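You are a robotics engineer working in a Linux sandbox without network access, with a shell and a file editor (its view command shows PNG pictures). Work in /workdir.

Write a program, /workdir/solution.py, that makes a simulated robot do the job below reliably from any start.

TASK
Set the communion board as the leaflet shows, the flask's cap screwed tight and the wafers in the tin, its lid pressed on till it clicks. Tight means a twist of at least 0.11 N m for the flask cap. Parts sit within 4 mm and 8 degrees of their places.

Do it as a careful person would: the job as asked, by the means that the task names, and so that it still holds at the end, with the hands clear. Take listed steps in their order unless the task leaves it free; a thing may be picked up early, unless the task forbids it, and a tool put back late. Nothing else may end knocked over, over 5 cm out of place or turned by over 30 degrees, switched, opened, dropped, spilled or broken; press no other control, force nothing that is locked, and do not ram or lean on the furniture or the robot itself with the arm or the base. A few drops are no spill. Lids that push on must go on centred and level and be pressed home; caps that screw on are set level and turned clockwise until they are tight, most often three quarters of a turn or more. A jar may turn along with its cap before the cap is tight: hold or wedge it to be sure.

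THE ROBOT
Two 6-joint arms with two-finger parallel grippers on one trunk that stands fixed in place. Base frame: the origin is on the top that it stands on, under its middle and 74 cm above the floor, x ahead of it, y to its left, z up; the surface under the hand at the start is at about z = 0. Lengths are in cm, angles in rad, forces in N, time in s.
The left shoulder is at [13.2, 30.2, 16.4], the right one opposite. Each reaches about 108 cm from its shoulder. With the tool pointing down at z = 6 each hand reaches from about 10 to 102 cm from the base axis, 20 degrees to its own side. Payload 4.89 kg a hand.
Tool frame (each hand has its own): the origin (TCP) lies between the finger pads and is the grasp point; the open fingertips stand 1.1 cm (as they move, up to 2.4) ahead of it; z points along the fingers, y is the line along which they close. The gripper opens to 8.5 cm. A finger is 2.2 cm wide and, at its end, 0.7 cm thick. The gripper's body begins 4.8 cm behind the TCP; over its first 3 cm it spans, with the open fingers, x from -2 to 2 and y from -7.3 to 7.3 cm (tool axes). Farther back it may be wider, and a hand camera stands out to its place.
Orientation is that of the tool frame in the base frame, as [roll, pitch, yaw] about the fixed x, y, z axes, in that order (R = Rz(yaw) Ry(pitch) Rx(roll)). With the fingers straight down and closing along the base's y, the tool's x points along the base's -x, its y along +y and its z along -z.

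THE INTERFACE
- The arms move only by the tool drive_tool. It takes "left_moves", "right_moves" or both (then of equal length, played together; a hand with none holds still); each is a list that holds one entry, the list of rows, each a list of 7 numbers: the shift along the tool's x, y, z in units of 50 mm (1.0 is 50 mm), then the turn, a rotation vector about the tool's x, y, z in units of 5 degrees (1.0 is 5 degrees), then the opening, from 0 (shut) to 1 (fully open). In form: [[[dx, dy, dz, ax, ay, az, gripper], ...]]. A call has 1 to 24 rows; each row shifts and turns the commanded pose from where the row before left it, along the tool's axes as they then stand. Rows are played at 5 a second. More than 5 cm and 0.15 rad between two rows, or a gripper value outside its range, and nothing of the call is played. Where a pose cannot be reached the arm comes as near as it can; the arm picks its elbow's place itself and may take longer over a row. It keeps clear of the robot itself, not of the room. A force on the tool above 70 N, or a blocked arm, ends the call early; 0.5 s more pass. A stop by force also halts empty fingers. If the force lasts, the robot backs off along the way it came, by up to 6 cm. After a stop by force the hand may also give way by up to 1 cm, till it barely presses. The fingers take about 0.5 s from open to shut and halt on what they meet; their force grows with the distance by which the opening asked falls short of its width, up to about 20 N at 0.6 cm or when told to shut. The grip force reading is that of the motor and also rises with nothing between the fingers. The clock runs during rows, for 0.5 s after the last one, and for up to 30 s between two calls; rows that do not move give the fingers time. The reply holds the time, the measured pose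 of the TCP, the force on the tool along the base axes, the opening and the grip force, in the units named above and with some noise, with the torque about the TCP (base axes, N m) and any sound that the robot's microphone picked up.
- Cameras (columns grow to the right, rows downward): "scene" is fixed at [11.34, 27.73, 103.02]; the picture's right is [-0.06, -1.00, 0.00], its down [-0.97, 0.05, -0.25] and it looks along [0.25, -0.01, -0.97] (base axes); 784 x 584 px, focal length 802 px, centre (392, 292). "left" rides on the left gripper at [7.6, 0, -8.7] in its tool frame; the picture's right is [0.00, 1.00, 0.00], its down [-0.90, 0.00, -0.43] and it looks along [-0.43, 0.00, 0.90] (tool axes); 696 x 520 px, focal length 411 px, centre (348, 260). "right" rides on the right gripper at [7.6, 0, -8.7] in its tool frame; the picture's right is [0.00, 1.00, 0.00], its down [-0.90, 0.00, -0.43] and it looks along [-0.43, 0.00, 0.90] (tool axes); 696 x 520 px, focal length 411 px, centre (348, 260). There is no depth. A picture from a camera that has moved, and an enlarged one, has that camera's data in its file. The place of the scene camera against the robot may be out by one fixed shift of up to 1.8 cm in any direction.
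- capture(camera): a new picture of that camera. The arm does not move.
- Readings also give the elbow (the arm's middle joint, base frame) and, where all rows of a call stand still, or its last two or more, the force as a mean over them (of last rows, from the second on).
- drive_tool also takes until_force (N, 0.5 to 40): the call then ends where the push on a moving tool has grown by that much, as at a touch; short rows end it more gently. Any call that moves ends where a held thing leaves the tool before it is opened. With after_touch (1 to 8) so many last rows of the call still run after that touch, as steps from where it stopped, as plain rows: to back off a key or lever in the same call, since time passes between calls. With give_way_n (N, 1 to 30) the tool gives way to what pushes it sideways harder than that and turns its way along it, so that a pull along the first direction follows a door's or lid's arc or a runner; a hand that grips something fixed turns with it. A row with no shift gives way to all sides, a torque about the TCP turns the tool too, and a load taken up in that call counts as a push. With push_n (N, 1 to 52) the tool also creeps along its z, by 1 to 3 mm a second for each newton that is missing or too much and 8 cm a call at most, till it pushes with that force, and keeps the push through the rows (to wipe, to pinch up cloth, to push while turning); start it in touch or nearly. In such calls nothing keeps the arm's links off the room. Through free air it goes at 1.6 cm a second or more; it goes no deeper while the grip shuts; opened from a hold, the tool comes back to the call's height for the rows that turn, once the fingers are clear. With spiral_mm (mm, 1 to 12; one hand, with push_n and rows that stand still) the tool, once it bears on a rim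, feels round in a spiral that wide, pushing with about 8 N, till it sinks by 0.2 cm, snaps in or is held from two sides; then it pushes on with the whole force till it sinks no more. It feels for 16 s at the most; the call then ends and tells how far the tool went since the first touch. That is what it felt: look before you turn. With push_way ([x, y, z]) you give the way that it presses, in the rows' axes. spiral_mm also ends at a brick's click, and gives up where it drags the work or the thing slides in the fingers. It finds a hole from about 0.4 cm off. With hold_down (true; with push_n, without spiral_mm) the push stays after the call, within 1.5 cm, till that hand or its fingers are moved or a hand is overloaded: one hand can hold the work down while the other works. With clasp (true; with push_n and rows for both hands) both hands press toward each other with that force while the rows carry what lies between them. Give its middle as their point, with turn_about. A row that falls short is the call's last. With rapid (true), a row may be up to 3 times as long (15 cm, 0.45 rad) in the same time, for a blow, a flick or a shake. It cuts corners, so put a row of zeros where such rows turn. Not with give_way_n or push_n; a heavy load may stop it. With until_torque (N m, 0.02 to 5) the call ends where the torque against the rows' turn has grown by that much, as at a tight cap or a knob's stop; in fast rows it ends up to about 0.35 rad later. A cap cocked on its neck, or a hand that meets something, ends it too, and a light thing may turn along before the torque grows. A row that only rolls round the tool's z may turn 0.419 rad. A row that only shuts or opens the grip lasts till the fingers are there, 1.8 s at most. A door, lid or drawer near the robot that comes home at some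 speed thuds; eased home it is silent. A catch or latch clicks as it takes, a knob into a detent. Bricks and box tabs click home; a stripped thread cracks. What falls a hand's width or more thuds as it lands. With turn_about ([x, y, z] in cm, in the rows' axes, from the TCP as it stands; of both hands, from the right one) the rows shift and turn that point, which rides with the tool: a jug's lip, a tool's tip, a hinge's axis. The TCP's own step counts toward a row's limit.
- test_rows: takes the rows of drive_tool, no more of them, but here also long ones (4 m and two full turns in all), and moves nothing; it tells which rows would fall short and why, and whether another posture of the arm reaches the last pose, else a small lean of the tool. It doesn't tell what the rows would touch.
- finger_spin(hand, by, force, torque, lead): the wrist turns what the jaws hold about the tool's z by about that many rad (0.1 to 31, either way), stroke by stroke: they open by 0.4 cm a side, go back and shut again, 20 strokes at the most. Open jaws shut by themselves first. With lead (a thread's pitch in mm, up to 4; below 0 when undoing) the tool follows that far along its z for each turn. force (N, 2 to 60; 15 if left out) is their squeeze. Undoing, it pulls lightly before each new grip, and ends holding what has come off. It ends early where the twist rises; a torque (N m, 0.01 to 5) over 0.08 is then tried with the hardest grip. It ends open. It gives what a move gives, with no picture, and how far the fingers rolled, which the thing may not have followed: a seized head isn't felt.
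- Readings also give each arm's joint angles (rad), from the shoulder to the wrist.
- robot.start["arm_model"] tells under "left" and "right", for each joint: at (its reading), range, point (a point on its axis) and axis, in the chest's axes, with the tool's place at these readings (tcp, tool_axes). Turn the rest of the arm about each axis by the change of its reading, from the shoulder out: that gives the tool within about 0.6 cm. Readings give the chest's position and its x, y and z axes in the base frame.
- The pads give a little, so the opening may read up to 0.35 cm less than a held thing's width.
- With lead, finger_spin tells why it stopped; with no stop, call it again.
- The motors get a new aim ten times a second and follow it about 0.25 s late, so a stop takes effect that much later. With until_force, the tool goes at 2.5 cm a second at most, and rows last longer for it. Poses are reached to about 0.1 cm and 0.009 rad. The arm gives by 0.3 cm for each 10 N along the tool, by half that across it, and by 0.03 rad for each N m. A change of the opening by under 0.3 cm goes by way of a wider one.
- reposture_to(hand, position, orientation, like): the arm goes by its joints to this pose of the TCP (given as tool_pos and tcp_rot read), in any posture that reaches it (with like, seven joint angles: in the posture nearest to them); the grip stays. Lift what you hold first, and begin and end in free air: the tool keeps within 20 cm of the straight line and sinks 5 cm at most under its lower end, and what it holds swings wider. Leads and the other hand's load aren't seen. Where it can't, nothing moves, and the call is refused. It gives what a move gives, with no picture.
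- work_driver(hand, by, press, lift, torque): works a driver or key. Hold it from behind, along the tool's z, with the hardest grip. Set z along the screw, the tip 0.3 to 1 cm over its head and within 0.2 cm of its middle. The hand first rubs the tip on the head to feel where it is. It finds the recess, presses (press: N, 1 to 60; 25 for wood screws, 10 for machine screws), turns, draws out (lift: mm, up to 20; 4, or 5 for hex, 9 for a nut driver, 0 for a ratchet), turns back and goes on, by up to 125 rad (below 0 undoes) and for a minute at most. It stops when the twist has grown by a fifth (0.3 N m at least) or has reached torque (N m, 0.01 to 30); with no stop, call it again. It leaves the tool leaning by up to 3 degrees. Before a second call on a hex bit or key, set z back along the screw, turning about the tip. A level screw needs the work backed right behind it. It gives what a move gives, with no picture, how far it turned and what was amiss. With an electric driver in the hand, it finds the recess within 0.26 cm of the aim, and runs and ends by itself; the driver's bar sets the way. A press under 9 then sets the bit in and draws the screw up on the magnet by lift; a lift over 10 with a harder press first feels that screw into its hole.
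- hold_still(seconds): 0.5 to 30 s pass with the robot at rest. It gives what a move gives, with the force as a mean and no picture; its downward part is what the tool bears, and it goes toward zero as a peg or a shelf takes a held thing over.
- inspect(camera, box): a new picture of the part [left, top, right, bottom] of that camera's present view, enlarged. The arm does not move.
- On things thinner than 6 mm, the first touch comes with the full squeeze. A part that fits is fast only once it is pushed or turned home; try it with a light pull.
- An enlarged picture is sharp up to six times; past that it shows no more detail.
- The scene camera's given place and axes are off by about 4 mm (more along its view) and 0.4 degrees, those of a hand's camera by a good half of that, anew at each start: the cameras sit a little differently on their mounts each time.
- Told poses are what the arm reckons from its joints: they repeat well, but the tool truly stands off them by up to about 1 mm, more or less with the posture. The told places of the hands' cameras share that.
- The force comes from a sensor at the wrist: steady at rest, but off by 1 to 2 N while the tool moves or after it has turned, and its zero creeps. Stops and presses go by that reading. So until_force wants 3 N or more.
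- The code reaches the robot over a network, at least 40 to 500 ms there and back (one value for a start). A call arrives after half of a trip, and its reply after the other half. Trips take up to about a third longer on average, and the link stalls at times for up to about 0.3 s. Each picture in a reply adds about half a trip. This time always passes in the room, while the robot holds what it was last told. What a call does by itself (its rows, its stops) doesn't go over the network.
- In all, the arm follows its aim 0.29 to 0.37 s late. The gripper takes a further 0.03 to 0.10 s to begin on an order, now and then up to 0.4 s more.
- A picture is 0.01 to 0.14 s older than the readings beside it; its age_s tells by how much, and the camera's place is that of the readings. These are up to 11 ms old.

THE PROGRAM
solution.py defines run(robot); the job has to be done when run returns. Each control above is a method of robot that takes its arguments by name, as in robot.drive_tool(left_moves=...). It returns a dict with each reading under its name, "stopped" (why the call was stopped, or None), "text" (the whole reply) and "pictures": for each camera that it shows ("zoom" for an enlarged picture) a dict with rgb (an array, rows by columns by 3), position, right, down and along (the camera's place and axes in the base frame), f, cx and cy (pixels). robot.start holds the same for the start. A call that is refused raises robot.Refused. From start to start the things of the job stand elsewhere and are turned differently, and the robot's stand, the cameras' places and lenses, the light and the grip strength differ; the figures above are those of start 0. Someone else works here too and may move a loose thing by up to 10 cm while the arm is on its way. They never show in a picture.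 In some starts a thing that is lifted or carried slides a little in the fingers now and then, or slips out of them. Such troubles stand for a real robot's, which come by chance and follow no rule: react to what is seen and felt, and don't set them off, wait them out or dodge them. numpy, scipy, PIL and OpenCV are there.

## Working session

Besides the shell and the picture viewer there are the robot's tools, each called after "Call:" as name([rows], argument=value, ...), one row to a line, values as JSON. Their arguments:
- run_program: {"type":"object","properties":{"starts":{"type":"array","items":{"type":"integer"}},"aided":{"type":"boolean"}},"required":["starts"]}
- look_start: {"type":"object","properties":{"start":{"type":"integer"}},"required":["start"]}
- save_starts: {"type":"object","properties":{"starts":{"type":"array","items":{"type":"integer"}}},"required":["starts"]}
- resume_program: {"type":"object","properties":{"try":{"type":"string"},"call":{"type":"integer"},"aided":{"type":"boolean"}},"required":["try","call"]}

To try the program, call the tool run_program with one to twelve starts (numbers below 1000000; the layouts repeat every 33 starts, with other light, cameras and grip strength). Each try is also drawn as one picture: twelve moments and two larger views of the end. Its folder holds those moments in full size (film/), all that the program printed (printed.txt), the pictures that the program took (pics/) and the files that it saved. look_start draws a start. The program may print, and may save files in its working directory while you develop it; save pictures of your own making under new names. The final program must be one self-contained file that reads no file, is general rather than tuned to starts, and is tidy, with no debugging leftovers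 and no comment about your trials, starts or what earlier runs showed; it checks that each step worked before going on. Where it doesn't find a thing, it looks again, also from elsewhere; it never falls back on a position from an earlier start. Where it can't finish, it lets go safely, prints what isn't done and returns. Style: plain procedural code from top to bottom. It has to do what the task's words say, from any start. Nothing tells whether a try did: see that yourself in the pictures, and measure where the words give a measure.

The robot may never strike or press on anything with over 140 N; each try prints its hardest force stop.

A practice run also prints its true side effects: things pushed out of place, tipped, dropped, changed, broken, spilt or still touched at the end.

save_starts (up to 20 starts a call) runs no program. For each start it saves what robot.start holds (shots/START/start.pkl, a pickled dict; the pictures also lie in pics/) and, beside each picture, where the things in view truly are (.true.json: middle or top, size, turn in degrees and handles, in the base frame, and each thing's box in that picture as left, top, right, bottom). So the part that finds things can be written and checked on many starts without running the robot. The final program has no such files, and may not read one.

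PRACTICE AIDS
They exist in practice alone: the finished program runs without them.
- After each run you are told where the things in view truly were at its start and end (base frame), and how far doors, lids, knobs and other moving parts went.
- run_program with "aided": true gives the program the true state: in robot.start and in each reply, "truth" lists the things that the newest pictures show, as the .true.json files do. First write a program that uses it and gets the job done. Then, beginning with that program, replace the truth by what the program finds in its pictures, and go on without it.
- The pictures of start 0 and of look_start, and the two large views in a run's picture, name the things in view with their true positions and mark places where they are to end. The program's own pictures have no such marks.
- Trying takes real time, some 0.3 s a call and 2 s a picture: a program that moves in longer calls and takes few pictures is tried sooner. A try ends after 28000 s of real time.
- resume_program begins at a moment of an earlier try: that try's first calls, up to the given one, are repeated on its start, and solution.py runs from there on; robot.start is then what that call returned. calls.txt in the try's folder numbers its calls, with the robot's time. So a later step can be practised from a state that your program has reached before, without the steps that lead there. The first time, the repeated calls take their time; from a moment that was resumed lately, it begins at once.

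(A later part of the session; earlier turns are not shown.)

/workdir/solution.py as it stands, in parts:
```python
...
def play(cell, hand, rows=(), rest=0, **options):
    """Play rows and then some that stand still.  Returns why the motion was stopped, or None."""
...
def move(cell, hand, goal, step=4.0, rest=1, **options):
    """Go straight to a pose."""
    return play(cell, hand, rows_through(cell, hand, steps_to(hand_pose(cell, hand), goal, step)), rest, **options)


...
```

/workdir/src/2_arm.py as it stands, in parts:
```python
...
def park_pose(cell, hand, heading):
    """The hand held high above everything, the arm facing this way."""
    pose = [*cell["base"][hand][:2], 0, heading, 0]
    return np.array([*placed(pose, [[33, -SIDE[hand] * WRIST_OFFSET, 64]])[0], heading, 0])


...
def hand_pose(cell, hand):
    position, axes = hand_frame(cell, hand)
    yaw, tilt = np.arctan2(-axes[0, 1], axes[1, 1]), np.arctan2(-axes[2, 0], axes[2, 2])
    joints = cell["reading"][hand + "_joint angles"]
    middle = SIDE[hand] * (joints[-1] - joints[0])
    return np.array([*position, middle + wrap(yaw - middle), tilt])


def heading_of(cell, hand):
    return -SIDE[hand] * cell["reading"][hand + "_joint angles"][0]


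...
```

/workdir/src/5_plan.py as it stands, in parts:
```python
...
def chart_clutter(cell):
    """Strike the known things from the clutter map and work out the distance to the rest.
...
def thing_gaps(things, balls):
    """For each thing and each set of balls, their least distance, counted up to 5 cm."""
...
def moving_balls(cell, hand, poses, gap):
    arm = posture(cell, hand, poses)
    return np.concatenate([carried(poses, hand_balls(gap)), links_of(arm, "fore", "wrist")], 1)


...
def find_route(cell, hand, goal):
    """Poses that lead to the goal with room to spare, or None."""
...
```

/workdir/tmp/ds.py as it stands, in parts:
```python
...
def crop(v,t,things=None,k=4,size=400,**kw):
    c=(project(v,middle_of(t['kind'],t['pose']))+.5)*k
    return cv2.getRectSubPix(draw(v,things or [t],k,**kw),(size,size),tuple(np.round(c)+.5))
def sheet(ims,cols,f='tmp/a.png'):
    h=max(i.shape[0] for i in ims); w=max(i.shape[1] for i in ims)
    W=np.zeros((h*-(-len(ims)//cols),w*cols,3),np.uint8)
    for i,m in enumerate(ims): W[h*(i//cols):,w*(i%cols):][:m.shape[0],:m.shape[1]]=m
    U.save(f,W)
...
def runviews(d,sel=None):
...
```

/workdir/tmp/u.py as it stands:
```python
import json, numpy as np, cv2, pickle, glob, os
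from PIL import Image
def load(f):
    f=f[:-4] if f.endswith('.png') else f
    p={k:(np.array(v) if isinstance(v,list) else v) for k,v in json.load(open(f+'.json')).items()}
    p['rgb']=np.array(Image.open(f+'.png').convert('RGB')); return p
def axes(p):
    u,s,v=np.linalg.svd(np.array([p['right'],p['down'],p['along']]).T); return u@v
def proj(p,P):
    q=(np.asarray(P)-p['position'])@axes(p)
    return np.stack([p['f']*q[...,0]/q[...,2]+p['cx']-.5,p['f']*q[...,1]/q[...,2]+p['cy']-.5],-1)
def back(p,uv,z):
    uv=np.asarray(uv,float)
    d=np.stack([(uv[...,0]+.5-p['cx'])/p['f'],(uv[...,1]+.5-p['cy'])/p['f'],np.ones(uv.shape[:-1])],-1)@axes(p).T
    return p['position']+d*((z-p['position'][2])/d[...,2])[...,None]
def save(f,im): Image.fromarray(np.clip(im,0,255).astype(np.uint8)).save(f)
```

View /workdir/tmp/a.png

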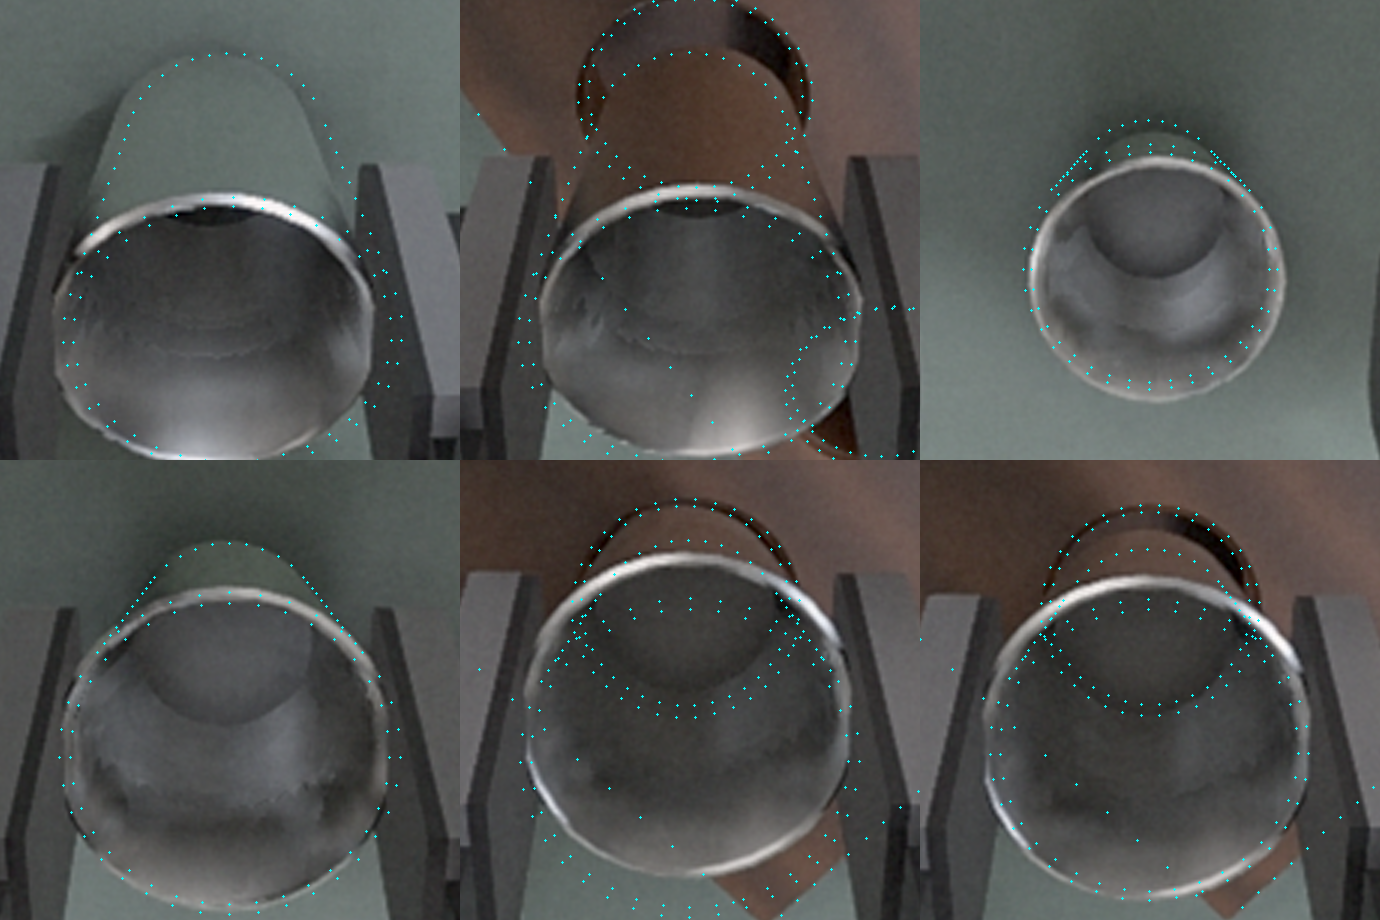

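```bash
cd /workdir && cat tmp/holds.py; grep -v "  see\|cand\|landing\|until_force': 6" runs/019_start5/log.txt | cut -c1-170 | head -70
```

```text
exec(open('tmp/ds.py').read())
def holds(d):
    V=runviews(d,lambda p:p['by']=='line_up'); out=[]
    for v in V:
        c=v['cell']; h=v['camera']; L=c['load'][h]; hp=hand_pose(c,h); kind=L['kind']
        mid=middle_of(kind,part_at(hp,L['hold']))
        tr=sorted([x for x in v['truth'] or [] if NAME.get(x['name'])==kind],key=lambda x:np.linalg.norm(np.array(x['centre'])-mid))
        b=[x for x in v['truth'] or [] if x['name']=='communion board']
        if not tr or not b: continue
        held={'kind':kind,'pose':part_at(hp,L['hold'])}
        bp=recognise(c,v,c['board'],[held])[0]
        tb=np.array([*b[0]['centre'][:2],0,bp[3],0])
        v['true']=np.array(tr[0]['centre'])+(bp[:3]-tb[:3]); v['tilt']=tr[0]['tilt']; v['run']=d.split('_')[-1]; v['kind']=kind
        for k in ('table','wood'): del v[k]
        out.append(v)
    return out
def err(v,hold):
    hp=hand_pose(v['cell'],v['camera']); p=part_at(hp,hold)
    return ((middle_of(v['kind'],p)-v['true'])@axes_of(hp*[1,1,1,1,0])).round(2),int(round(np.degrees(p[4])))
[0 0] == survey
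[15 23]   test_rows: right hand would fall short: row 5, 6 (row 5: the arm would meet the other arm; short by 1.7 cm and 0.052 rad; no clear posture reaches the last pose
[15 23]   route right [30.   33.   31.    2.   -0.15] None 0.8s
[32 59] calib right [-0.36  0.46  0.2 ] [ 0.   -0.03  0.26] [28.71 14.22 -0.01  4.75  0.  ]
[32 59] stock 14.3s 9 views lid[17.48 33.99 -0.    0.02  0.  ] cap[25.73 35.26 -0.    0.02 -0.  ] plate[42.49 52.54  0.    0.01 -0.  ] cup[39.55 24.05  0.    0.02 -0.  ] 
[32 59] == do_step ('flask', (-9.2, 3.0), 0.8, 2.4)
[32 59] plan 0.4s flask[14.5  23.03 -0.   -0.03  0.  ] right cost 1.6 pick [14.5  23.03  4.71  5.73  0.  ] park 1.65 
[45 94]   hold G flask [ 0.1 -0.1 -0.   0.   0. ] 0.48 gap 3.52
[49 101]   hold C flask [ 0.    0.   -0.05  0.    0.  ] 0.53 gap 3.52
[52 105]     r {'until_force': 4} [31.39, 23.46, 6.58] F [1.4, 2.5, -0.5] Tz -0.02 g 3.52 touch  
[56 112]   hold B flask [-0.3  0.   0.   0.   0. ] 0.43 gap 3.52
[59 116]   hold C flask [ 0.    0.05 -0.25  0.    0.  ] 0.54 gap 3.52
[61 118]     r {'until_force': 4} [31.42, 23.67, 5.44] F [-0.4, 0.9, 1.2] Tz 0.0 g 3.52 touch  
[64 126] == do_step ('cap', (-9.2, 3.0), 7.4, 8.6)
[64 126] plan 0.3s cap[25.73 35.26 -0.    0.02 -0.  ] right cost 1.6 pick [25.73 35.26  2.69  0.8   0.  ] park 2.70 
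[77 146]   hold G cap [ 0.05 -0.05 -0.    0.    0.  ] 0.83 gap 2.64
[80 148]     r {} [30.43, 25.28, 13.75] F [-0.3, 0.8, -0.3] Tz 0.02 g 0.0 the held thing left the tool thud 
[80 151] !! SETBACK the right hand was stopped on its way
[85 159] == do_step ('cap', (-9.2, 3.0), 7.4, 8.6)
[88 163] stock 1.8s 2 views cap[25.4  35.09  1.6  -0.    3.14] missing []
[88 163] plan 0.2s cross[31.83 36.28 -0.    2.04 -0.  ] right cost 1.8 pick [31.83 36.28  8.25  2.04  0.  ] park 2.70 ASIDE
[98 182]   hold G cross [-0.05  0.05  0.    0.    0.  ] 0.75 gap 0.6
[102 188]   hold C cross [ 0.  0. -0.  0.  0.] 0.79 gap 0.6
[106 193]     r {'until_force': 4} [14.0, 20.01, 8.32] F [-0.2, -1.1, 0.7] Tz 0.02 g 0.6 touch  
[108 199] plan 0.5s cup[39.55 24.05  0.    0.02 -0.  ] right cost 1.8 pick [39.55 24.05  4.6   2.64  0.  ] park 2.70 ASIDE
[118 215]   hold G cup [-0.    0.05  0.    0.    0.  ] 0.71 gap 3.08
[122 221]   hold C cup [ 0.    0.   -0.05  0.    0.  ] 0.63 gap 3.08
[126 226]     r {'until_force': 4} [36.05, 32.04, 4.67] F [0.7, 0.8, 0.6] Tz 0.0 g 3.08 touch  
[128 232] plan 0.2s cup[42.28 18.57 -0.    0.01  0.  ] right cost 1.5 pick [42.28 18.57  4.6   1.32  0.  ] park 2.70 ASIDE
[138 246]   hold G cup [-0.05  0.   -0.    0.    0.  ] 0.67 gap 3.08
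[141 248]     r {} [46.07, 11.99, 5.89] F [-0.5, -1.3, -2.3] Tz -0.01 g 0.0 the held thing left the tool  
[141 254] !! SETBACK the right hand was stopped on its way
[143 258] == do_step ('cap', (-9.2, 3.0), 7.4, 8.6)
[150 270] stock 4.3s 2 views cup[43.46 13.26  1.19  2.56  1.47] missing []
[150 270] plan 1.0s lid[17.48 33.99 -0.    0.02  0.  ] right cost 3.4 pick [17.48 33.99  2.34  2.9   0.  ] park 2.70 ASIDE
[157 287]   hold G lid [ 0.  0. -0.  0.  0.] 0.78 gap 5.28
[161 294]   hold C lid [0.   0.   0.05 0.   0.  ] 0.75 gap 5.28
[165 299]     r {'until_force': 4} [13.95, 10.04, 2.34] F [0.0, -0.4, 0.1] Tz 0.01 g 5.28 touch  
[167 305] plan 0.5s wafers[34.81 42.84  0.   -0.01  0.  ] right cost 2.5 pick [34.81 42.84  4.13  3.39  0.  ] park 2.70 ASIDE
[177 322]   hold G wafers [ 0.05 -0.    0.    0.    0.  ] 0.67 gap 3.4
[182 333]   hold C wafers [-0.   -0.05 -0.1   0.    0.  ] 0.71 gap 3.4
[186 338]     r {'until_force': 4} [43.93, 22.05, 4.07] F [-0.1, -0.1, 1.1] Tz -0.01 g 3.4 touch  
[188 344] plan 0.3s cup[45.93 28.86  0.   -0.01  0.  ] right cost 2.3 pick [45.93 28.86  4.6   0.25  0.  ] park 2.70 ASIDE
[198 358]   hold G cup [ 0.1 -0.1 -0.   0.   0. ] 0.77 gap 3.16
[202 364]   hold C cup [ 0.    0.   -0.05  0.    0.  ] 0.74 gap 3.16
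[206 368]     r {'until_force': 4} [39.93, 28.2, 4.64] F [-0.2, -0.2, -0.2] Tz -0.01 g 3.16 touch  
[208 374] plan 1.1s tin[31.46 49.96  0.    0.01  0.  ] right cost 5.2 pick [31.46 49.73  3.14  4.72  0.26] park 2.70 ASIDE
[218 391]   hold G tin [ 0.  -0.1  0.   0.   0. ] 0.68 gap 5.08
[223 405]   hold C tin [-0.01  0.1   0.05  0.    0.  ] 0.60 gap 5.08
[227 410]     r {'until_force': 4} [3.8, 20.14, 3.15] F [0.6, 0.6, 1.8] Tz -0.03 g 5.08 touch  
[229 416] plan 0.9s cup[44.69  5.    0.    0.01  0.  ] right cost 3.0 pick [44.69  5.    4.6   1.58  0.  ] park 2.70 ASIDE
[239 432]   hold G cup [ 0.1 -0.  -0.   0.   0. ] 0.69 gap 3.12
[243 440]   hold C cup [ 0.  -0.1  0.   0.   0. ] 0.70 gap 3.12
[247 444]     r {'until_force': 4} [39.92, 8.15, 4.58] F [0.3, 0.0, 2.0] Tz 0.01 g 3.12   
[249 451] plan 1.2s plate[42.49 52.54  0.    0.01 -0.  ] right cost 6.5 pick [42.5  52.23  3.64  4.73  0.52] park 2.70 ASIDE
[259 468]   hold G plate [ 0.04 -0.1   0.02  0.    0.  ] 0.73 gap 5.72
[264 478]   hold C plate [ 0.12  0.   -0.22  0.    0.  ] 0.60 gap 5.72
[266 480]   hold C plate [0. 0. 0. 0. 0.] 0.60 gap 5.72
[270 484]     r {'until_force': 4} [14.13, -1.68, 3.7] F [0.0, 0.1, -1.3] Tz 0.0 g 5.72   
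[272 490] !! SETBACK no hand can get at the cap
[272 490] == do_step ('cap', (-9.2, 3.0), 7.4, 8.6)
[272 490] !! SETBACK no hand can get at the cap
[272 490] == do_step ('cap', (-9.2, 3.0), 7.4, 8.6)
[272 490] !! SETBACK no hand can get at the cap
[272 490] == do_step ('cap', (-9.2, 3.0), 7.4, 8.6)
[272 490] !! SETBACK no hand can get at the cap
[272 490] == do_step ('cap', (-9.2, 3.0), 7.4, 8.6)
[272 490] !! SETBACK no hand can get at the cap
[272 490] == do_step ('tin', (8.8, 3.0), 0.8, 2.4)
[272 490] plan 0.2s tin[ 3.95 19.99  0.    2.36  0.  ] right cost 3.1 pick [ 4.2  20.24  3.6   7.07  0.26] park 2.70 
```

```bash
cd /workdir && cat > tmp/t1.py <<'E'
exec(open('tmp/ds.py').read())
V=runviews('runs/019_start5',lambda p:p['call'] in (70,71,72,73,85,88,150,147))
ims=[]
for v in V:
    print(v['call'],v['by'],[(t['centre'],t['yaw'],t['tilt'],t['foot_top_z']) for t in v['truth'] if t['name']=='flask cap' or (t['name']=='communion cup' and t['tilt']>5)])
    t=dict(kind='cap',pose=np.array([25.5,35.2,0,0,0])) if v['call']<100 else dict(kind='cup',pose=np.array([43.46,13.26,1.19,2.56,1.47]))
    ims.append(crop(v,t,[t],k=3,size=360,mask=False))
sheet(ims,3)
E
python3 tmp/t1.py;  grep "cand" runs/019_start5/log.txt | sed -n 9,20p
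```

```text
70 pick_up [([25.7, 35.3, 0.8], -150.0, 0, [0.0, 1.6])]
85 look_with [([25.5, 35.2, 0.8], -148.0, 0, [0.0, 1.6])]
88 look_with [([25.5, 35.2, 0.8], -148.0, 0, [0.0, 1.6])]
150 look_with [([41.9, 14.4, 1.4], -127.0, 84, [-0.9, 3.7]), ([25.5, 35.2, 0.8], -148.0, 0, [0.0, 1.6])]
[88 163]    cand cap 0.00 0.81/1.3(25,35) 0.40/2.2(32,36) 0.33/2.4(17,33)
[88 163]    cand cap 1.57 0.45/1.3(25,36) 0.44/2.3(32,36) 0.31/2.5(18,34)
[88 163]    cand cap 3.14 0.83/1.4(25,35) 0.43/2.4(32,36) 0.36/2.6(17,33)
[150 270]    cand cup 0.00 0.80/3.0(45,5) 0.54/2.2(46,29) 0.50/1.1(36,32) 0.34/0.9(29,-5) 0.28/1.0(31,-3) 0.26/2.5(54,23)
[150 270]    cand cup 1.47 0.60/3.2(43,13) 0.46/2.8(55,9) 0.44/0.8(24,-9) 0.41/2.0(56,1) 0.39/2.2(56,30) 0.37/0.9(26,-7)
[150 270]    cand cup 3.14 0.50/3.8(45,5) 0.31/1.0(29,-5) 0.28/3.6(42,15) 0.27/2.7(46,28) 0.25/2.7(54,2) 0.25/2.6(54,29)
```

View /workdir/tmp/a.png

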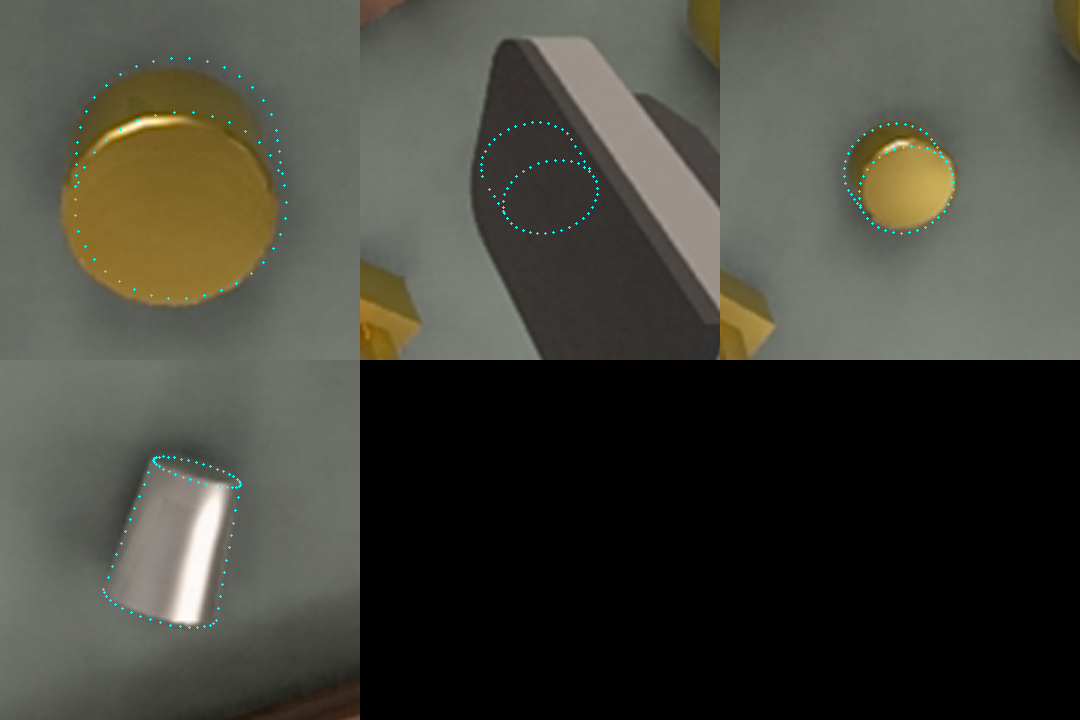

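```bash
cd /workdir && cat > tmp/t1.py <<'E'
exec(open('tmp/ds.py').read())
for s,n in ((3,'juice flask'),(4,'brass cross')):
    P=pickle.load(open(f'runs/019_start{s}/data.pkl','rb')); last=None
    for p in P:
        r=[(t['centre'],t['tilt']) for t in p['truth'] or [] if t['name']==n]
        c=p['cell']
        line=(p['call'],c['reading']['time_s'],p['by'],r,'L',hand_pose(c,'left').round(1),round(heading_of(c,'left'),2),'R',hand_pose(c,'right').round(1))
        if r and r!=last:
            if last: print('   before',*prev)
            print(*line); last=r
        if r: prev=line
    print('last',*line)
E
python3 tmp/t1.py; grep -v "  see\|cand" runs/019_start4/log.txt | cut -c1-200 | head -50
```

```text
5 10.4 survey [([17.8, 40.6, 3.9], 0)] L [14.  76.7 63.9  1.7  0. ] 1.73 R [50.  -0.  32.   1.6  0. ]
   before 160 349.5 look_with [([17.8, 40.6, 3.9], 0)] L [27.9 70.2 64.   1.3  0. ] 1.3 R [ 0.5 24.2 26.8  1.4  0. ]
166 360.2 pick_up [([17.8, 46.0, 1.8], 90)] L [-18.1  68.1  64.1   2.7  -0. ] 2.7 R [26.9 36.   7.3  1.  -0. ]
last 529 927.3 look_with [([17.8, 46.0, 1.8], 90)] L [22.1 14.7 20.  -0.6 -0. ] -0.6 R [19.4 -9.  64.   0.8  0. ]
5 10.2 survey [([24.1, 43.1, 5.3], 0)] L [28.9 69.3 64.   1.3  0. ] 1.26 R [50.  -0.1 32.   1.6 -0. ]
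last 32 50.5 look_with [] L [28.9 69.3 64.   1.3 -0. ] 1.26 R [30.9 15.9 15.9 -1.1 -0. ]
[0 0] == survey
[15 20]   test_rows: right hand would fall short: row 5, 6 (row 5: the arm would meet the other arm; short by 2.6 cm and 0.087 rad; no clear posture reaches the last pose from here; it does with the t
[15 20]   route right [30.   33.   31.    2.   -0.15] None 0.8s
[32 50] calib right [0.04 0.18 0.1 ] [ 0.04 -0.05  0.01] [30.91 16.05 -0.01  4.74 -0.  ]
[32 50] stock 13.6s 9 views lid[17.35 14.8  -0.    0.   -0.  ] cap[17.37 26.51 -0.   -0.01  0.  ] wafers[47.22 15.12  0.    0.05 -0.  ] plate[37.7  43.43 -0.   -0.02  0.  ] cup[44.07 22.    0.    0.04
[32 50] == search ['cup']
[32 50]   route left [22.16 73.74 64.    1.49  0.  ] None 0.3s
[34 70]   route left [22.16 73.74 64.    1.49  0.  ] None 0.2s
[36 72]   route left [22.16 73.74 64.    1.49  0.  ] None 0.2s
[38 75]   route left [22.16 73.74 64.    1.49  0.  ] None 0.2s
[40 78]   route left [22.16 73.74 64.    1.49  0.  ] None 0.3s
[42 81]   route left [22.16 73.74 64.    1.49  0.  ] None 0.2s
[44 84]   route left [22.16 73.74 64.    1.49  0.  ] None 0.2s
[46 84]     r {} [37.23, -56.84, 64.15] F [-1.3, 0.8, -0.2] Tz -0.05 g 8.53 the arm was blocked  
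[46 87]   route left [22.16 73.74 64.    1.49  0.  ] None 0.2s
[48 87]     r {} [35.66, -58.95, 64.2] F [-1.2, 0.5, -0.8] Tz -0.06 g 8.53 the arm was blocked  
[48 89]   route left [22.16 73.74 64.    1.49  0.  ] None 0.2s
[50 89]     r {} [34.67, -59.62, 64.38] F [-0.8, 1.4, -0.4] Tz -0.06 g 8.53 the arm was blocked (forearm on something outside)  
[50 90]   route left [22.16 73.74 64.    1.49  0.  ] None 0.2s
[52 90]     r {} [31.61, -60.56, 64.4] F [0.3, 5.1, -1.0] Tz -0.01 g 8.53 the force on the tool passed its limit at 93 N (the readings are from   
[52 92]   route left [22.16 73.74 64.    1.49  0.  ] None 0.2s
[54 92]     r {} [28.3, -60.72, 64.51] F [-0.3, 2.4, -0.2] Tz -0.05 g 8.53 the force on the tool passed its limit at 82 N (the readings are from   
[54 94]   route left [22.16 73.74 64.    1.49  0.  ] None 0.2s
[56 94]     r {} [20.37, -61.0, 64.7] F [-1.3, 5.8, -2.8] Tz -0.08 g 8.53 the force on the tool passed its limit at 70 N (the readings are from   
[56 96]   route left [22.16 73.74 64.    1.49  0.  ] None 0.2s
[56 96]   route left [22.21 73.71 64.    1.48  0.  ] None 0.3s
[58 96]     r {} [20.57, -61.54, 64.46] F [-0.8, 2.4, -0.9] Tz -0.07 g 8.53 the force on the tool passed its limit at 112 N (the readings are from  
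[58 98]   route left [22.21 73.71 64.    1.48  0.  ] None 0.4s
[60 98]     r {} [20.44, -62.0, 64.36] F [-1.7, 3.1, -0.6] Tz -0.01 g 8.53 the force on the tool passed its limit at 115 N (the readings are from  
[60 100]   route left [22.21 73.71 64.    1.48  0.  ] None 0.2s
[62 100]     r {} [21.25, -61.99, 64.51] F [-1.3, 2.1, -0.6] Tz -0.07 g 8.53 the force on the tool passed its limit at 81 N (the readings are from   
[62 102]   route left [22.21 73.71 64.    1.48  0.  ] None 0.2s
[64 102]     r {} [19.67, -62.59, 64.67] F [-0.5, 4.3, -2.5] Tz -0.01 g 8.53 the force on the tool passed its limit at 87 N (the readings are from   
[64 104]   route left [22.21 73.71 64.    1.48  0.  ] None 0.3s
[66 104]     r {} [27.22, -61.17, 64.9] F [-1.9, 4.4, -1.9] Tz -0.12 g 8.53 the force on the tool passed its limit at 70 N (the readings are from   
[66 106]   route left [22.21 73.71 64.    1.48  0.  ] None 0.2s
[68 106]     r {} [24.46, -61.58, 65.14] F [0.0, 5.0, 0.0] Tz 0.0 g 8.53 the force on the tool passed its limit at 70 N (the readings are from   
[68 108]   route left [22.21 73.71 64.    1.48  0.  ] None 0.2s
[70 112]   route left [22.21 73.71 64.    1.48  0.  ] None 0.3s
[72 112]     r {} [8.0, -60.14, 64.14] F [-5.3, 1.6, -1.4] Tz -0.1 g 8.53 the arm was blocked (upper arm on something outside)  
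[72 116]   route left [22.21 73.71 64.    1.48  0.  ] None 0.2s
[74 116]     r {} [13.1, -61.45, 64.2] F [-2.5, 1.0, -0.2] Tz -0.09 g 8.53 the arm was blocked  
[74 119]   route left [22.21 73.71 64.    1.48  0.  ] None 0.4s
[76 119]     r {} [14.02, -61.06, 64.12] F [-5.1, 1.7, -0.2] Tz -0.25 g 8.53 the force on the tool passed its limit at 87 N (the readings are from   
[80 123]   test_rows: right hand would fall short: row 24 (row 24: the arm would meet the other arm; short by 1.3 cm and 0.017 rad; no clear posture reaches the last pose from here; it does with the t
[81 123]   test_rows: right hand would fall short: row 24 (row 24: the arm would meet the other arm; short by 1.4 cm and 0.017 rad; no clear posture reaches the last pose from here; it does with the t
[82 123]   test_rows: right hand would fall short: row 24 (row 24: the arm would meet the other arm; short by 1.2 cm and 0.017 rad; no clear posture reaches the last pose from here; it does with the t
[82 123]   route right [30.   35.   31.    2.3  -0.15] None 2.5s
[84 123]     r {} [16.26, -61.81, 63.82] F [-316.3, 39.0, 1.7] Tz -15.88 g 8.53 the force on the tool passed its limit at 319 N (the readings are from  
[85 130]   test_rows: right hand would fall short: row 3, 4, 5, 6, 7, 8, 9, 10, 11, 12, 13, 14, 15 (row 3: the arm can't take that pose from this posture; short by 2.0 cm and 0.07 rad; another posture
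```

```bash
cd /workdir && cat > tmp/t1.py <<'E'
exec(open('tmp/ds.py').read())
P=pickle.load(open(f'runs/019_start3/data.pkl','rb')); last=None
for p in P:
    if 150<p['call']<236:
        print(p['call'],[(t['centre'],t['tilt'],t['yaw']) for t in p['truth'] or [] if t['name'] in('tin lid','juice flask')],p['cell']['reading']['left_joint angles'])
V=runviews('runs/019_start3',lambda p:p['call'] in (151,160,166) or p['call']<20)
print([v['call'] for v in V])
sheet([(v['rgb']/255.)**.7*255 for v in V[-6:]],2)
E
python3 tmp/t1.py; sed -n 160,167p runs/019_start3/calls.txt; cat runs/019_start3/printed.txt | tail -5
```

```text
151 [([17.8, 40.6, 3.9], 0, 0.0), ([26.2, 50.4, 0.9], 0, 0.0)] [0.103, -0.072, 0.0, 0.798, 0.728, 1.574, 0.005]
160 [([17.8, 40.6, 3.9], 0, 0.0), ([26.2, 50.4, 0.9], 0, 0.0)] [-1.297, -0.065, 0.0, 0.787, 0.721, 1.571, -0.002]
166 [([17.8, 46.0, 1.8], 90, 6.0), ([26.2, 50.4, 0.9], 0, 0.0)] [-2.704, -0.07, 0.0, 0.787, 0.719, 1.569, -0.002]
173 [([17.8, 46.0, 1.8], 90, 6.0), ([26.2, 50.4, 0.9], 0, 0.0)] [-2.704, -0.07, 0.0, 0.787, 0.719, 1.569, -0.002]
177 [([17.8, 46.0, 1.8], 90, 6.0), ([26.2, 50.4, 0.9], 0, 0.0)] [-2.705, -0.07, 0.0, 0.787, 0.719, 1.569, -0.002]
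185 [([17.8, 46.0, 1.8], 90, 6.0), ([26.2, 50.4, 0.9], 0, 0.0)] [-2.705, -0.07, 0.0, 0.787, 0.719, 1.569, -0.002]
188 [([17.8, 46.0, 1.8], 90, 6.0), ([26.2, 50.4, 0.9], 0, 0.0)] [-2.704, -0.07, 0.0, 0.787, 0.719, 1.569, -0.002]
196 [([17.8, 46.0, 1.8], 90, 6.0), ([26.2, 50.4, 0.9], 0, 0.0)] [-2.705, -0.07, 0.0, 0.787, 0.719, 1.569, -0.002]
199 [([17.8, 46.0, 1.8], 90, 6.0), ([26.2, 50.4, 0.9], 0, 0.0)] [-2.704, -0.07, 0.0, 0.787, 0.719, 1.569, -0.002]
207 [([17.8, 46.0, 1.8], 90, 6.0), ([26.2, 50.4, 0.9], 0, 0.0)] [-2.705, -0.07, 0.0, 0.787, 0.719, 1.569, -0.002]
210 [([17.8, 46.0, 1.8], 90, 6.0), ([26.2, 50.4, 0.9], 0, 0.0)] [-2.705, -0.07, 0.0, 0.787, 0.719, 1.569, -0.003]
214 [([17.8, 46.0, 1.8], 90, 6.0), ([26.2, 50.4, 0.9], 0, 0.0)] [-2.705, -0.07, 0.0, 0.787, 0.719, 1.569, -0.002]
218 [([17.8, 46.0, 1.8], 90, 6.0), ([26.2, 50.4, 0.9], 0, 0.0)] [-2.705, -0.07, 0.0, 0.787, 0.719, 1.569, -0.002]
225 [([17.8, 46.0, 1.8], 90, 6.0), ([26.2, 50.4, 0.9], 0, 0.0)] [-2.705, -0.07, 0.0, 0.787, 0.719, 1.569, -0.002]
228 [([17.8, 46.0, 1.8], 90, 6.0), ([27.3, 44.0, 0.9], 0, 2.0)] [-2.705, -0.07, 0.0, 0.787, 0.719, 1.569, -0.002]
235 [([17.8, 46.0, 1.8], 90, 6.0), ([27.3, 44.0, 0.9], 0, 2.0)] [-1.058, -0.845, 0.0, 2.325, 1.478, 1.569, -0.002]
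[5, 8, 11, 14, 17, 151, 160, 166]
160 349.7 s capture
161 351.2 s test_rows
162 351.4 s test_rows
163 356.0 s drive_tool
164 356.2 s test_rows
165 360.2 s drive_tool
166 360.4 s capture
167 362.1 s drive_tool
Setback: the fingers did not close on the cup.
Setback: the fingers did not close on the cup.
Setback: the fingers did not close on the cup.
Setback: the fingers did not close on the cup.
Not done: flask, cap, cup.
```

View /workdir/tmp/a.png

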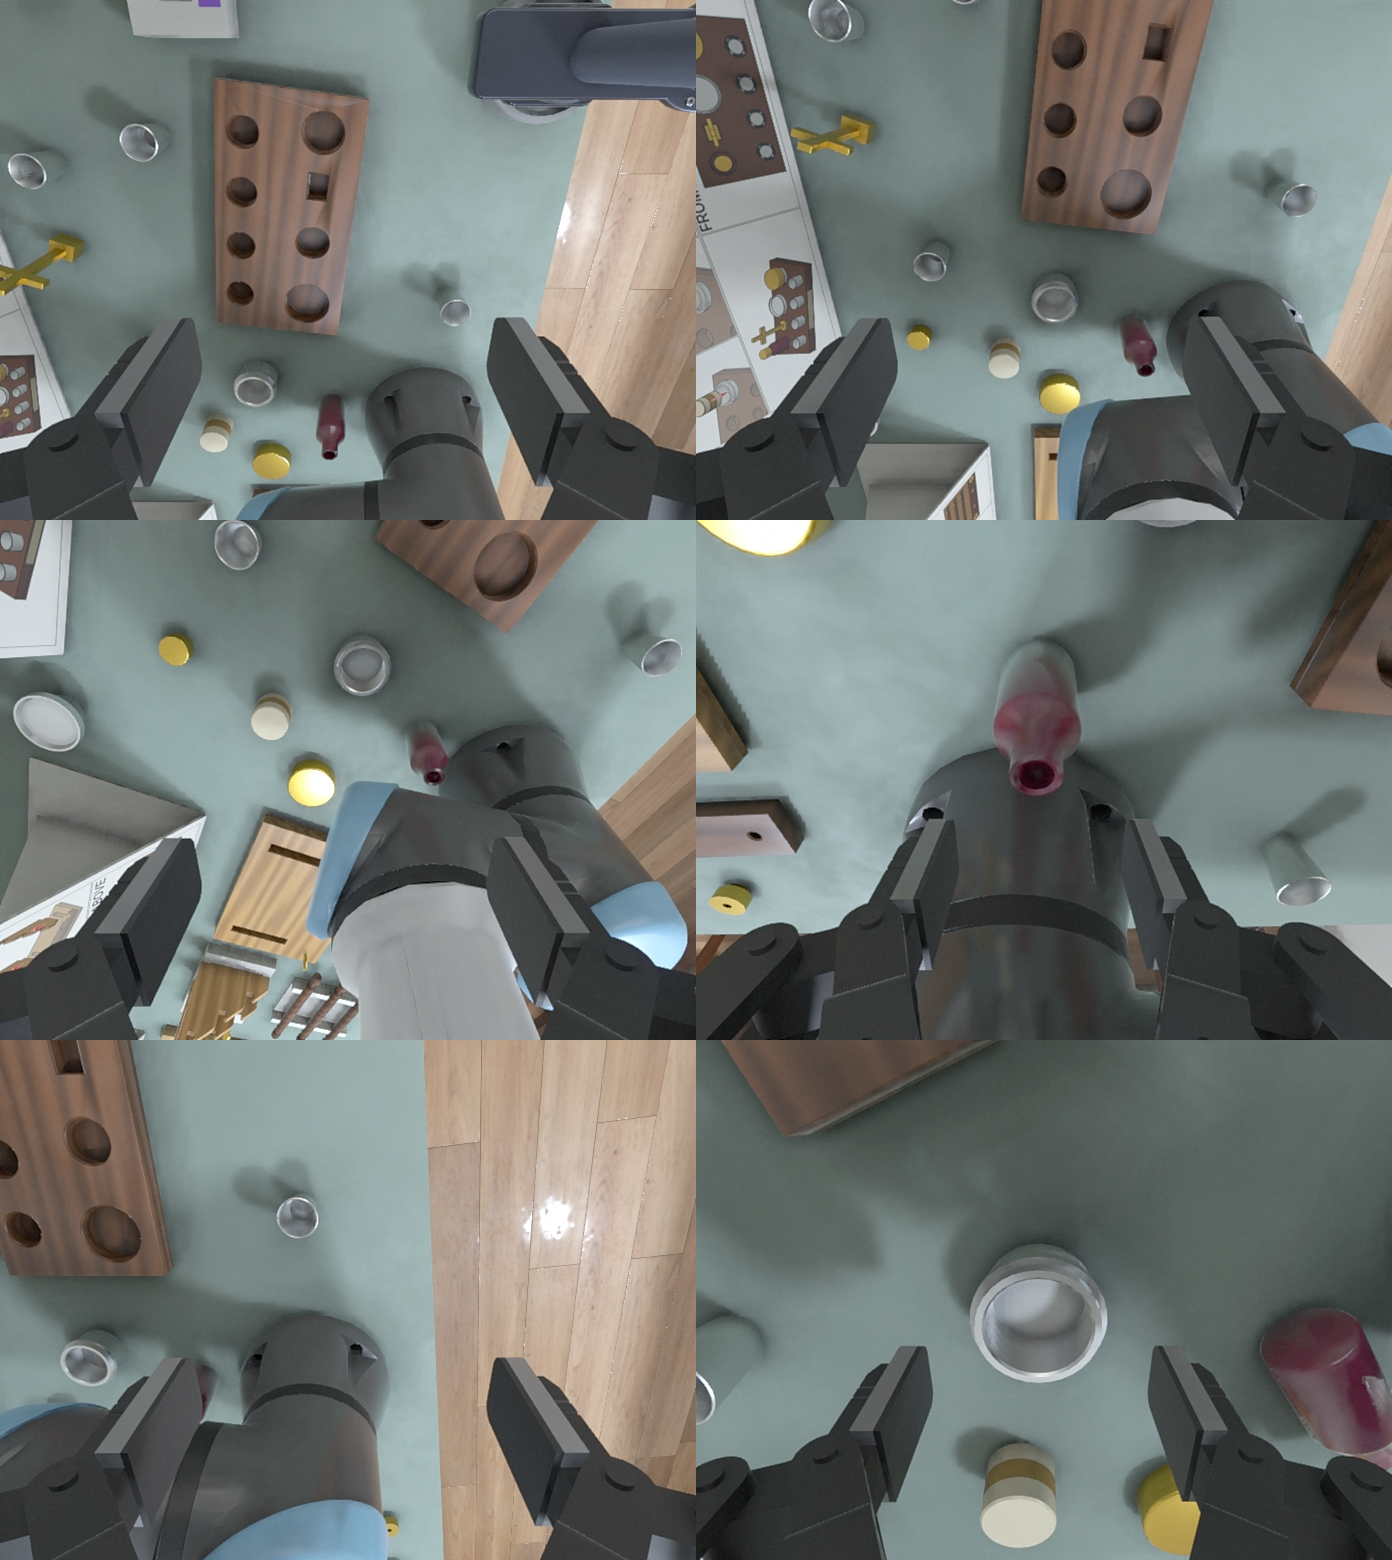

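```bash
cd /workdir && cat dev/exp.py | head -40; cat > tmp/t1.py <<'E'
exec(open('tmp/ds.py').read())
P=pickle.load(open(f'runs/019_start3/data.pkl','rb'))
c=[p for p in P if p['call']==160][0]['cell']; c2=[p for p in P if p['call']==166][0]['cell']
c['things']=c2['things']; chart_clutter(c)
robot_agrees=lambda *a:True
r=find_route(c,'left',park_pose(c,'left',2.7)); print(np.array(r))
for k in c['reading']:
    if k.startswith('left'): c['reading'][k]=c2['reading'][k]
c['gap']['right']=6.7
r=find_route(c,'right',hand_pose(c2,'right')); print(np.array(r))
print(thing_gaps([t for t in c['things'] if t['kind']=='flask'],moving_balls(c,'right',np.array(r),8.5))[0])
E
python3 tmp/t1.py
```

```text
def run(robot):
    st=robot.start
    cell={"robot":robot,"reading":st,"heard":"","gap":{'left':8.5,'right':.9},"base":{'left':np.array([6,42,16.4]),'right':np.array([6,-42,16.4])}}
    h='right'; cap={'kind':'cap','pose':np.array([33.47,26.08,7.4,0,0])}
    draw_back(cell,h,cap); y0=hand_pose(cell,h)[3]
    def T(): return cell['reading'][h+'_torque'][2]
    def tr():
        t={x['name']:x for x in robot.capture(camera=h)['truth']}; return t['juice flask']['yaw'],(t['flask cap']['yaw']-t['juice flask']['yaw'])%360,t['juice flask']['tilt']
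    print(tr())
    for gap,f,step,ut in ((1,45,.04,.18),(1,10,.04,.18),(1,10,.04,.1),(1,20,.04,.18),(1,20,.04,.12),(1,30,.04,.18),(1,38,.04,.18),(1,45,.04,.18),(1,45,.04,.22),(1,45,.04,.26),(.5,45,.04,.22),(1.3,45,.04,.26)):
        p=hand_pose(cell,h); p[3]=y0; move(cell,h,p)
        touch_top(cell,h,cap,gap); t0=T()
        play(cell,h,rest=6,push_n=f); t1=T()
        s=play(cell,h,roll_rows(step*15.9,step),push_n=f,**({'until_torque':ut} if ut else {})); t2=T(); r=cell['reading']; a=y0-hand_pose(cell,h)[3]
        play(cell,h,[[0,0,-.1,0,0,0]]*5); draw_back(cell,h,cap)
        print(gap,f,step,ut,'T',t0,t1,t2,T(),'turned %.2f'%a,r[h+'_tool_pos'],r[h+'_ft_force'],r[h+'_finger_gap'],(s or '')[:70],tr())
[[ 27.87   70.25   64.04    1.295   0.   ]
 [ 27.87   70.25   64.04    1.295   0.   ]
 [ 24.404  70.098  64.037   1.401   0.   ]
 [ 21.17   69.955  64.034   1.499   0.   ]
 [ 17.935  69.813  64.031   1.598   0.   ]
 [ 14.701  69.671  64.029   1.697   0.   ]
 [ 11.235  69.518  64.026   1.803   0.   ]
 [  8.     69.376  64.023   1.902   0.   ]
 [  4.766  69.234  64.02    2.001   0.   ]
 [  1.531  69.092  64.017   2.1     0.   ]
 [ -1.703  68.949  64.014   2.199   0.   ]
 [ -5.169  68.797  64.011   2.305   0.   ]
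 [ -8.404  68.655  64.008   2.403   0.   ]
 [-11.638  68.513  64.006   2.502   0.   ]
 [-14.873  68.37   64.003   2.601   0.   ]
 [-18.107  68.228  64.      2.7     0.   ]
 [-18.107  68.228  64.      2.7     0.   ]
 [-18.107  68.228  64.      2.7     0.   ]]
[[ 0.47  24.15  26.83   1.449  0.005]
 [ 0.47  24.15  26.83   1.449  0.005]
 [ 3.051 23.175 24.668  1.404  0.004]
 [ 5.548 22.426 22.505  1.359  0.004]
 [ 8.114 22.199 20.244  1.312  0.003]
 [10.611 22.733 18.082  1.267  0.003]
 [13.129 24.025 16.018  1.225  0.002]
 [15.463 25.733 14.249  1.188  0.002]
 [17.714 27.663 12.676  1.156  0.001]
 [19.995 29.752 11.202  1.125  0.001]
 [22.281 31.869  9.826  1.097  0.001]
 [24.537 33.909  8.548  1.07   0.   ]
 [26.91  35.95   7.27   1.044  0.   ]
 [26.91  35.95   7.27   1.044  0.   ]
 [26.91  35.95   7.27   1.044 -0.   ]]
[5.    5.    5.    5.    5.    5.    5.    5.    5.    5.    4.865 3.598 3.721 3.721 3.721]
```

```bash
cd /workdir && cat > dev/exp.py <<'E'

def run(robot):
    st=robot.start
    cell={"robot":robot,"reading":st,"heard":"","gap":{'left':8.5,'right':8.5},"base":{'left':np.array([6,42,16.4]),'right':np.array([6,-42,16.4])}}
    play(cell,'right',rest=1)
    move(cell,'right',np.array([24,12,22,1.57,-0.75]))
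    def tr():
        return [(x['centre'],x['tilt']) for x in robot.capture(camera='right')['truth'] if x['name']=='juice flask']
    print(tr())
    for p in np.linspace(hand_pose(cell,'left'),[-18.107,68.228,64,2.7,0],11)[1:]:
        move(cell,'left',p)
        print(cell['reading']['left_joint angles'][:4],tr())
E
cat src/[1-9]_*.py dev/exp.py > solution.py
```

```text
(no output)
```

Call:
resume_program(try="019_start3", call=159, aided=true)

```text
start 3: the program ran to its end; ended at 370 s after 23 calls; force stops 0; side effects: none; picture: runs/020_start3/film.png
truly, at the start (base frame, cm): communion board middle [22.1, 14.9, 1.2], turned 83.0 degrees; communion cup middle [34.1, 6.8, 1.9], turned -155.0 degrees; communion cup middle [4.4, 24.2, 1.9], turned 70.0 degrees; communion cup middle [39.6, 30.9, 1.9], turned 65.0 degrees; communion cup middle [44.7, 9.4, 1.9], turned -49.0 degrees; juice flask middle [17.8, 40.6, 3.9], turned 0.0 degrees; bread tin middle [26.9, 35.9, 1.5], turned -121.0 degrees; wafer pack middle [32.8, 44.0, 1.7], turned 7.0 degrees; footed plate middle [51.8, 52.7, 1.7], turned 94.0 degrees; brass cross middle [45.3, 18.0, 5.3], turned 159.0 degrees; flask cap middle [42.8, 41.7, 0.8], turned -135.0 degrees; tin lid middle [26.2, 50.4, 0.9], turned 0.0 degrees; marker leaflet middle [62.1, -18.0, 13.3], turned -90.0 degrees; oak plinth middle [21.5, 69.0, 2.2], turned -90.0 degrees; ledge bar middle [7.5, 69.0, 0.7], turned -88.0 degrees; thumb nut middle [0.3, 64.5, 0.8], turned 90.0 degrees
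truly, at the end (base frame, cm): communion board middle [22.1, 14.9, 1.2], turned 83.0 degrees; communion cup middle [4.4, 24.2, 1.9], turned 70.0 degrees; communion cup middle [39.6, 30.9, 1.9], turned 65.0 degrees; communion cup middle [44.7, 9.4, 1.9], turned -49.0 degrees; juice flask middle [17.8, 46.0, 1.8], turned 6.0 degrees; bread tin middle [26.9, 35.9, 1.5], turned -121.0 degrees; wafer pack middle [32.8, 44.0, 1.7], turned 7.0 degrees; footed plate middle [51.8, 52.7, 1.7], turned 94.0 degrees; brass cross middle [45.3, 18.0, 5.3], turned 159.0 degrees; flask cap middle [42.8, 41.7, 0.8], turned -135.0 degrees; tin lid middle [26.2, 50.4, 0.9], turned 0.0 degrees; filling stand middle [29.0, -9.0, 1.9], turned -90.0 degrees; ink cartridge middle [41.5, -7.2, 5.0], turned -90.0 degrees; marker barrel middle [28.3, -21.6, 1.1], turned -85.0 degrees; communion leaflet middle [61.9, 25.5, 13.3], turned -90.0 degrees; marker cap middle [45.5, -22.0, 1.7], turned 90.0 degrees
[([17.8, 40.6, 3.9], 0)]
[-1.431, -0.133, 0.0, 0.846] [([17.9, 41.3, 4.1], 8)]
[-1.599, -0.176, 0.0, 0.874] [([18.0, 42.5, 4.2], 25)]
[-1.77, -0.222, 0.0, 0.908] [([17.8, 46.0, 1.8], 90)]
[-1.953, -0.244, 0.0, 0.918] [([17.8, 46.0, 1.8], 90)]
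[-2.126, -0.255, 0.0, 0.927] [([17.8, 46.0, 1.8], 90)]
[-2.288, -0.25, 0.0, 0.923] [([17.8, 46.0, 1.8], 90)]
[-2.424, -0.222, 0.0, 0.906] [([17.8, 46.0, 1.8], 90)]
[-2.532, -0.183, 0.0, 0.881] [([17.8, 46.0, 1.8], 90)]
[-2.625, -0.131, 0.0, 0.843] [([17.8, 46.0, 1.8], 90)]
[-2.7, -0.068, 0.0, 0.792] [([17.8, 46.0, 1.8], 90)]
```

```bash
cd /workdir && ls runs/020_start3/pics | head -12; python3 - <<'E'
import cv2,glob,numpy as np
fs=sorted(f for f in glob.glob('runs/020_start3/pics/*right.png') if '/000_' not in f)[:4]
ims=[((cv2.imread(f)/255.)**.6*255).astype(np.uint8) for f in fs]
cv2.imwrite('tmp/a.png',np.vstack([np.hstack(ims[:2]),np.hstack(ims[2:4])]))
E
```

```text
197_right.json
197_right.png
199_right.json
199_right.png
201_right.json
201_right.png
203_right.json
203_right.png
205_right.json
205_right.png
207_right.json
207_right.png
```

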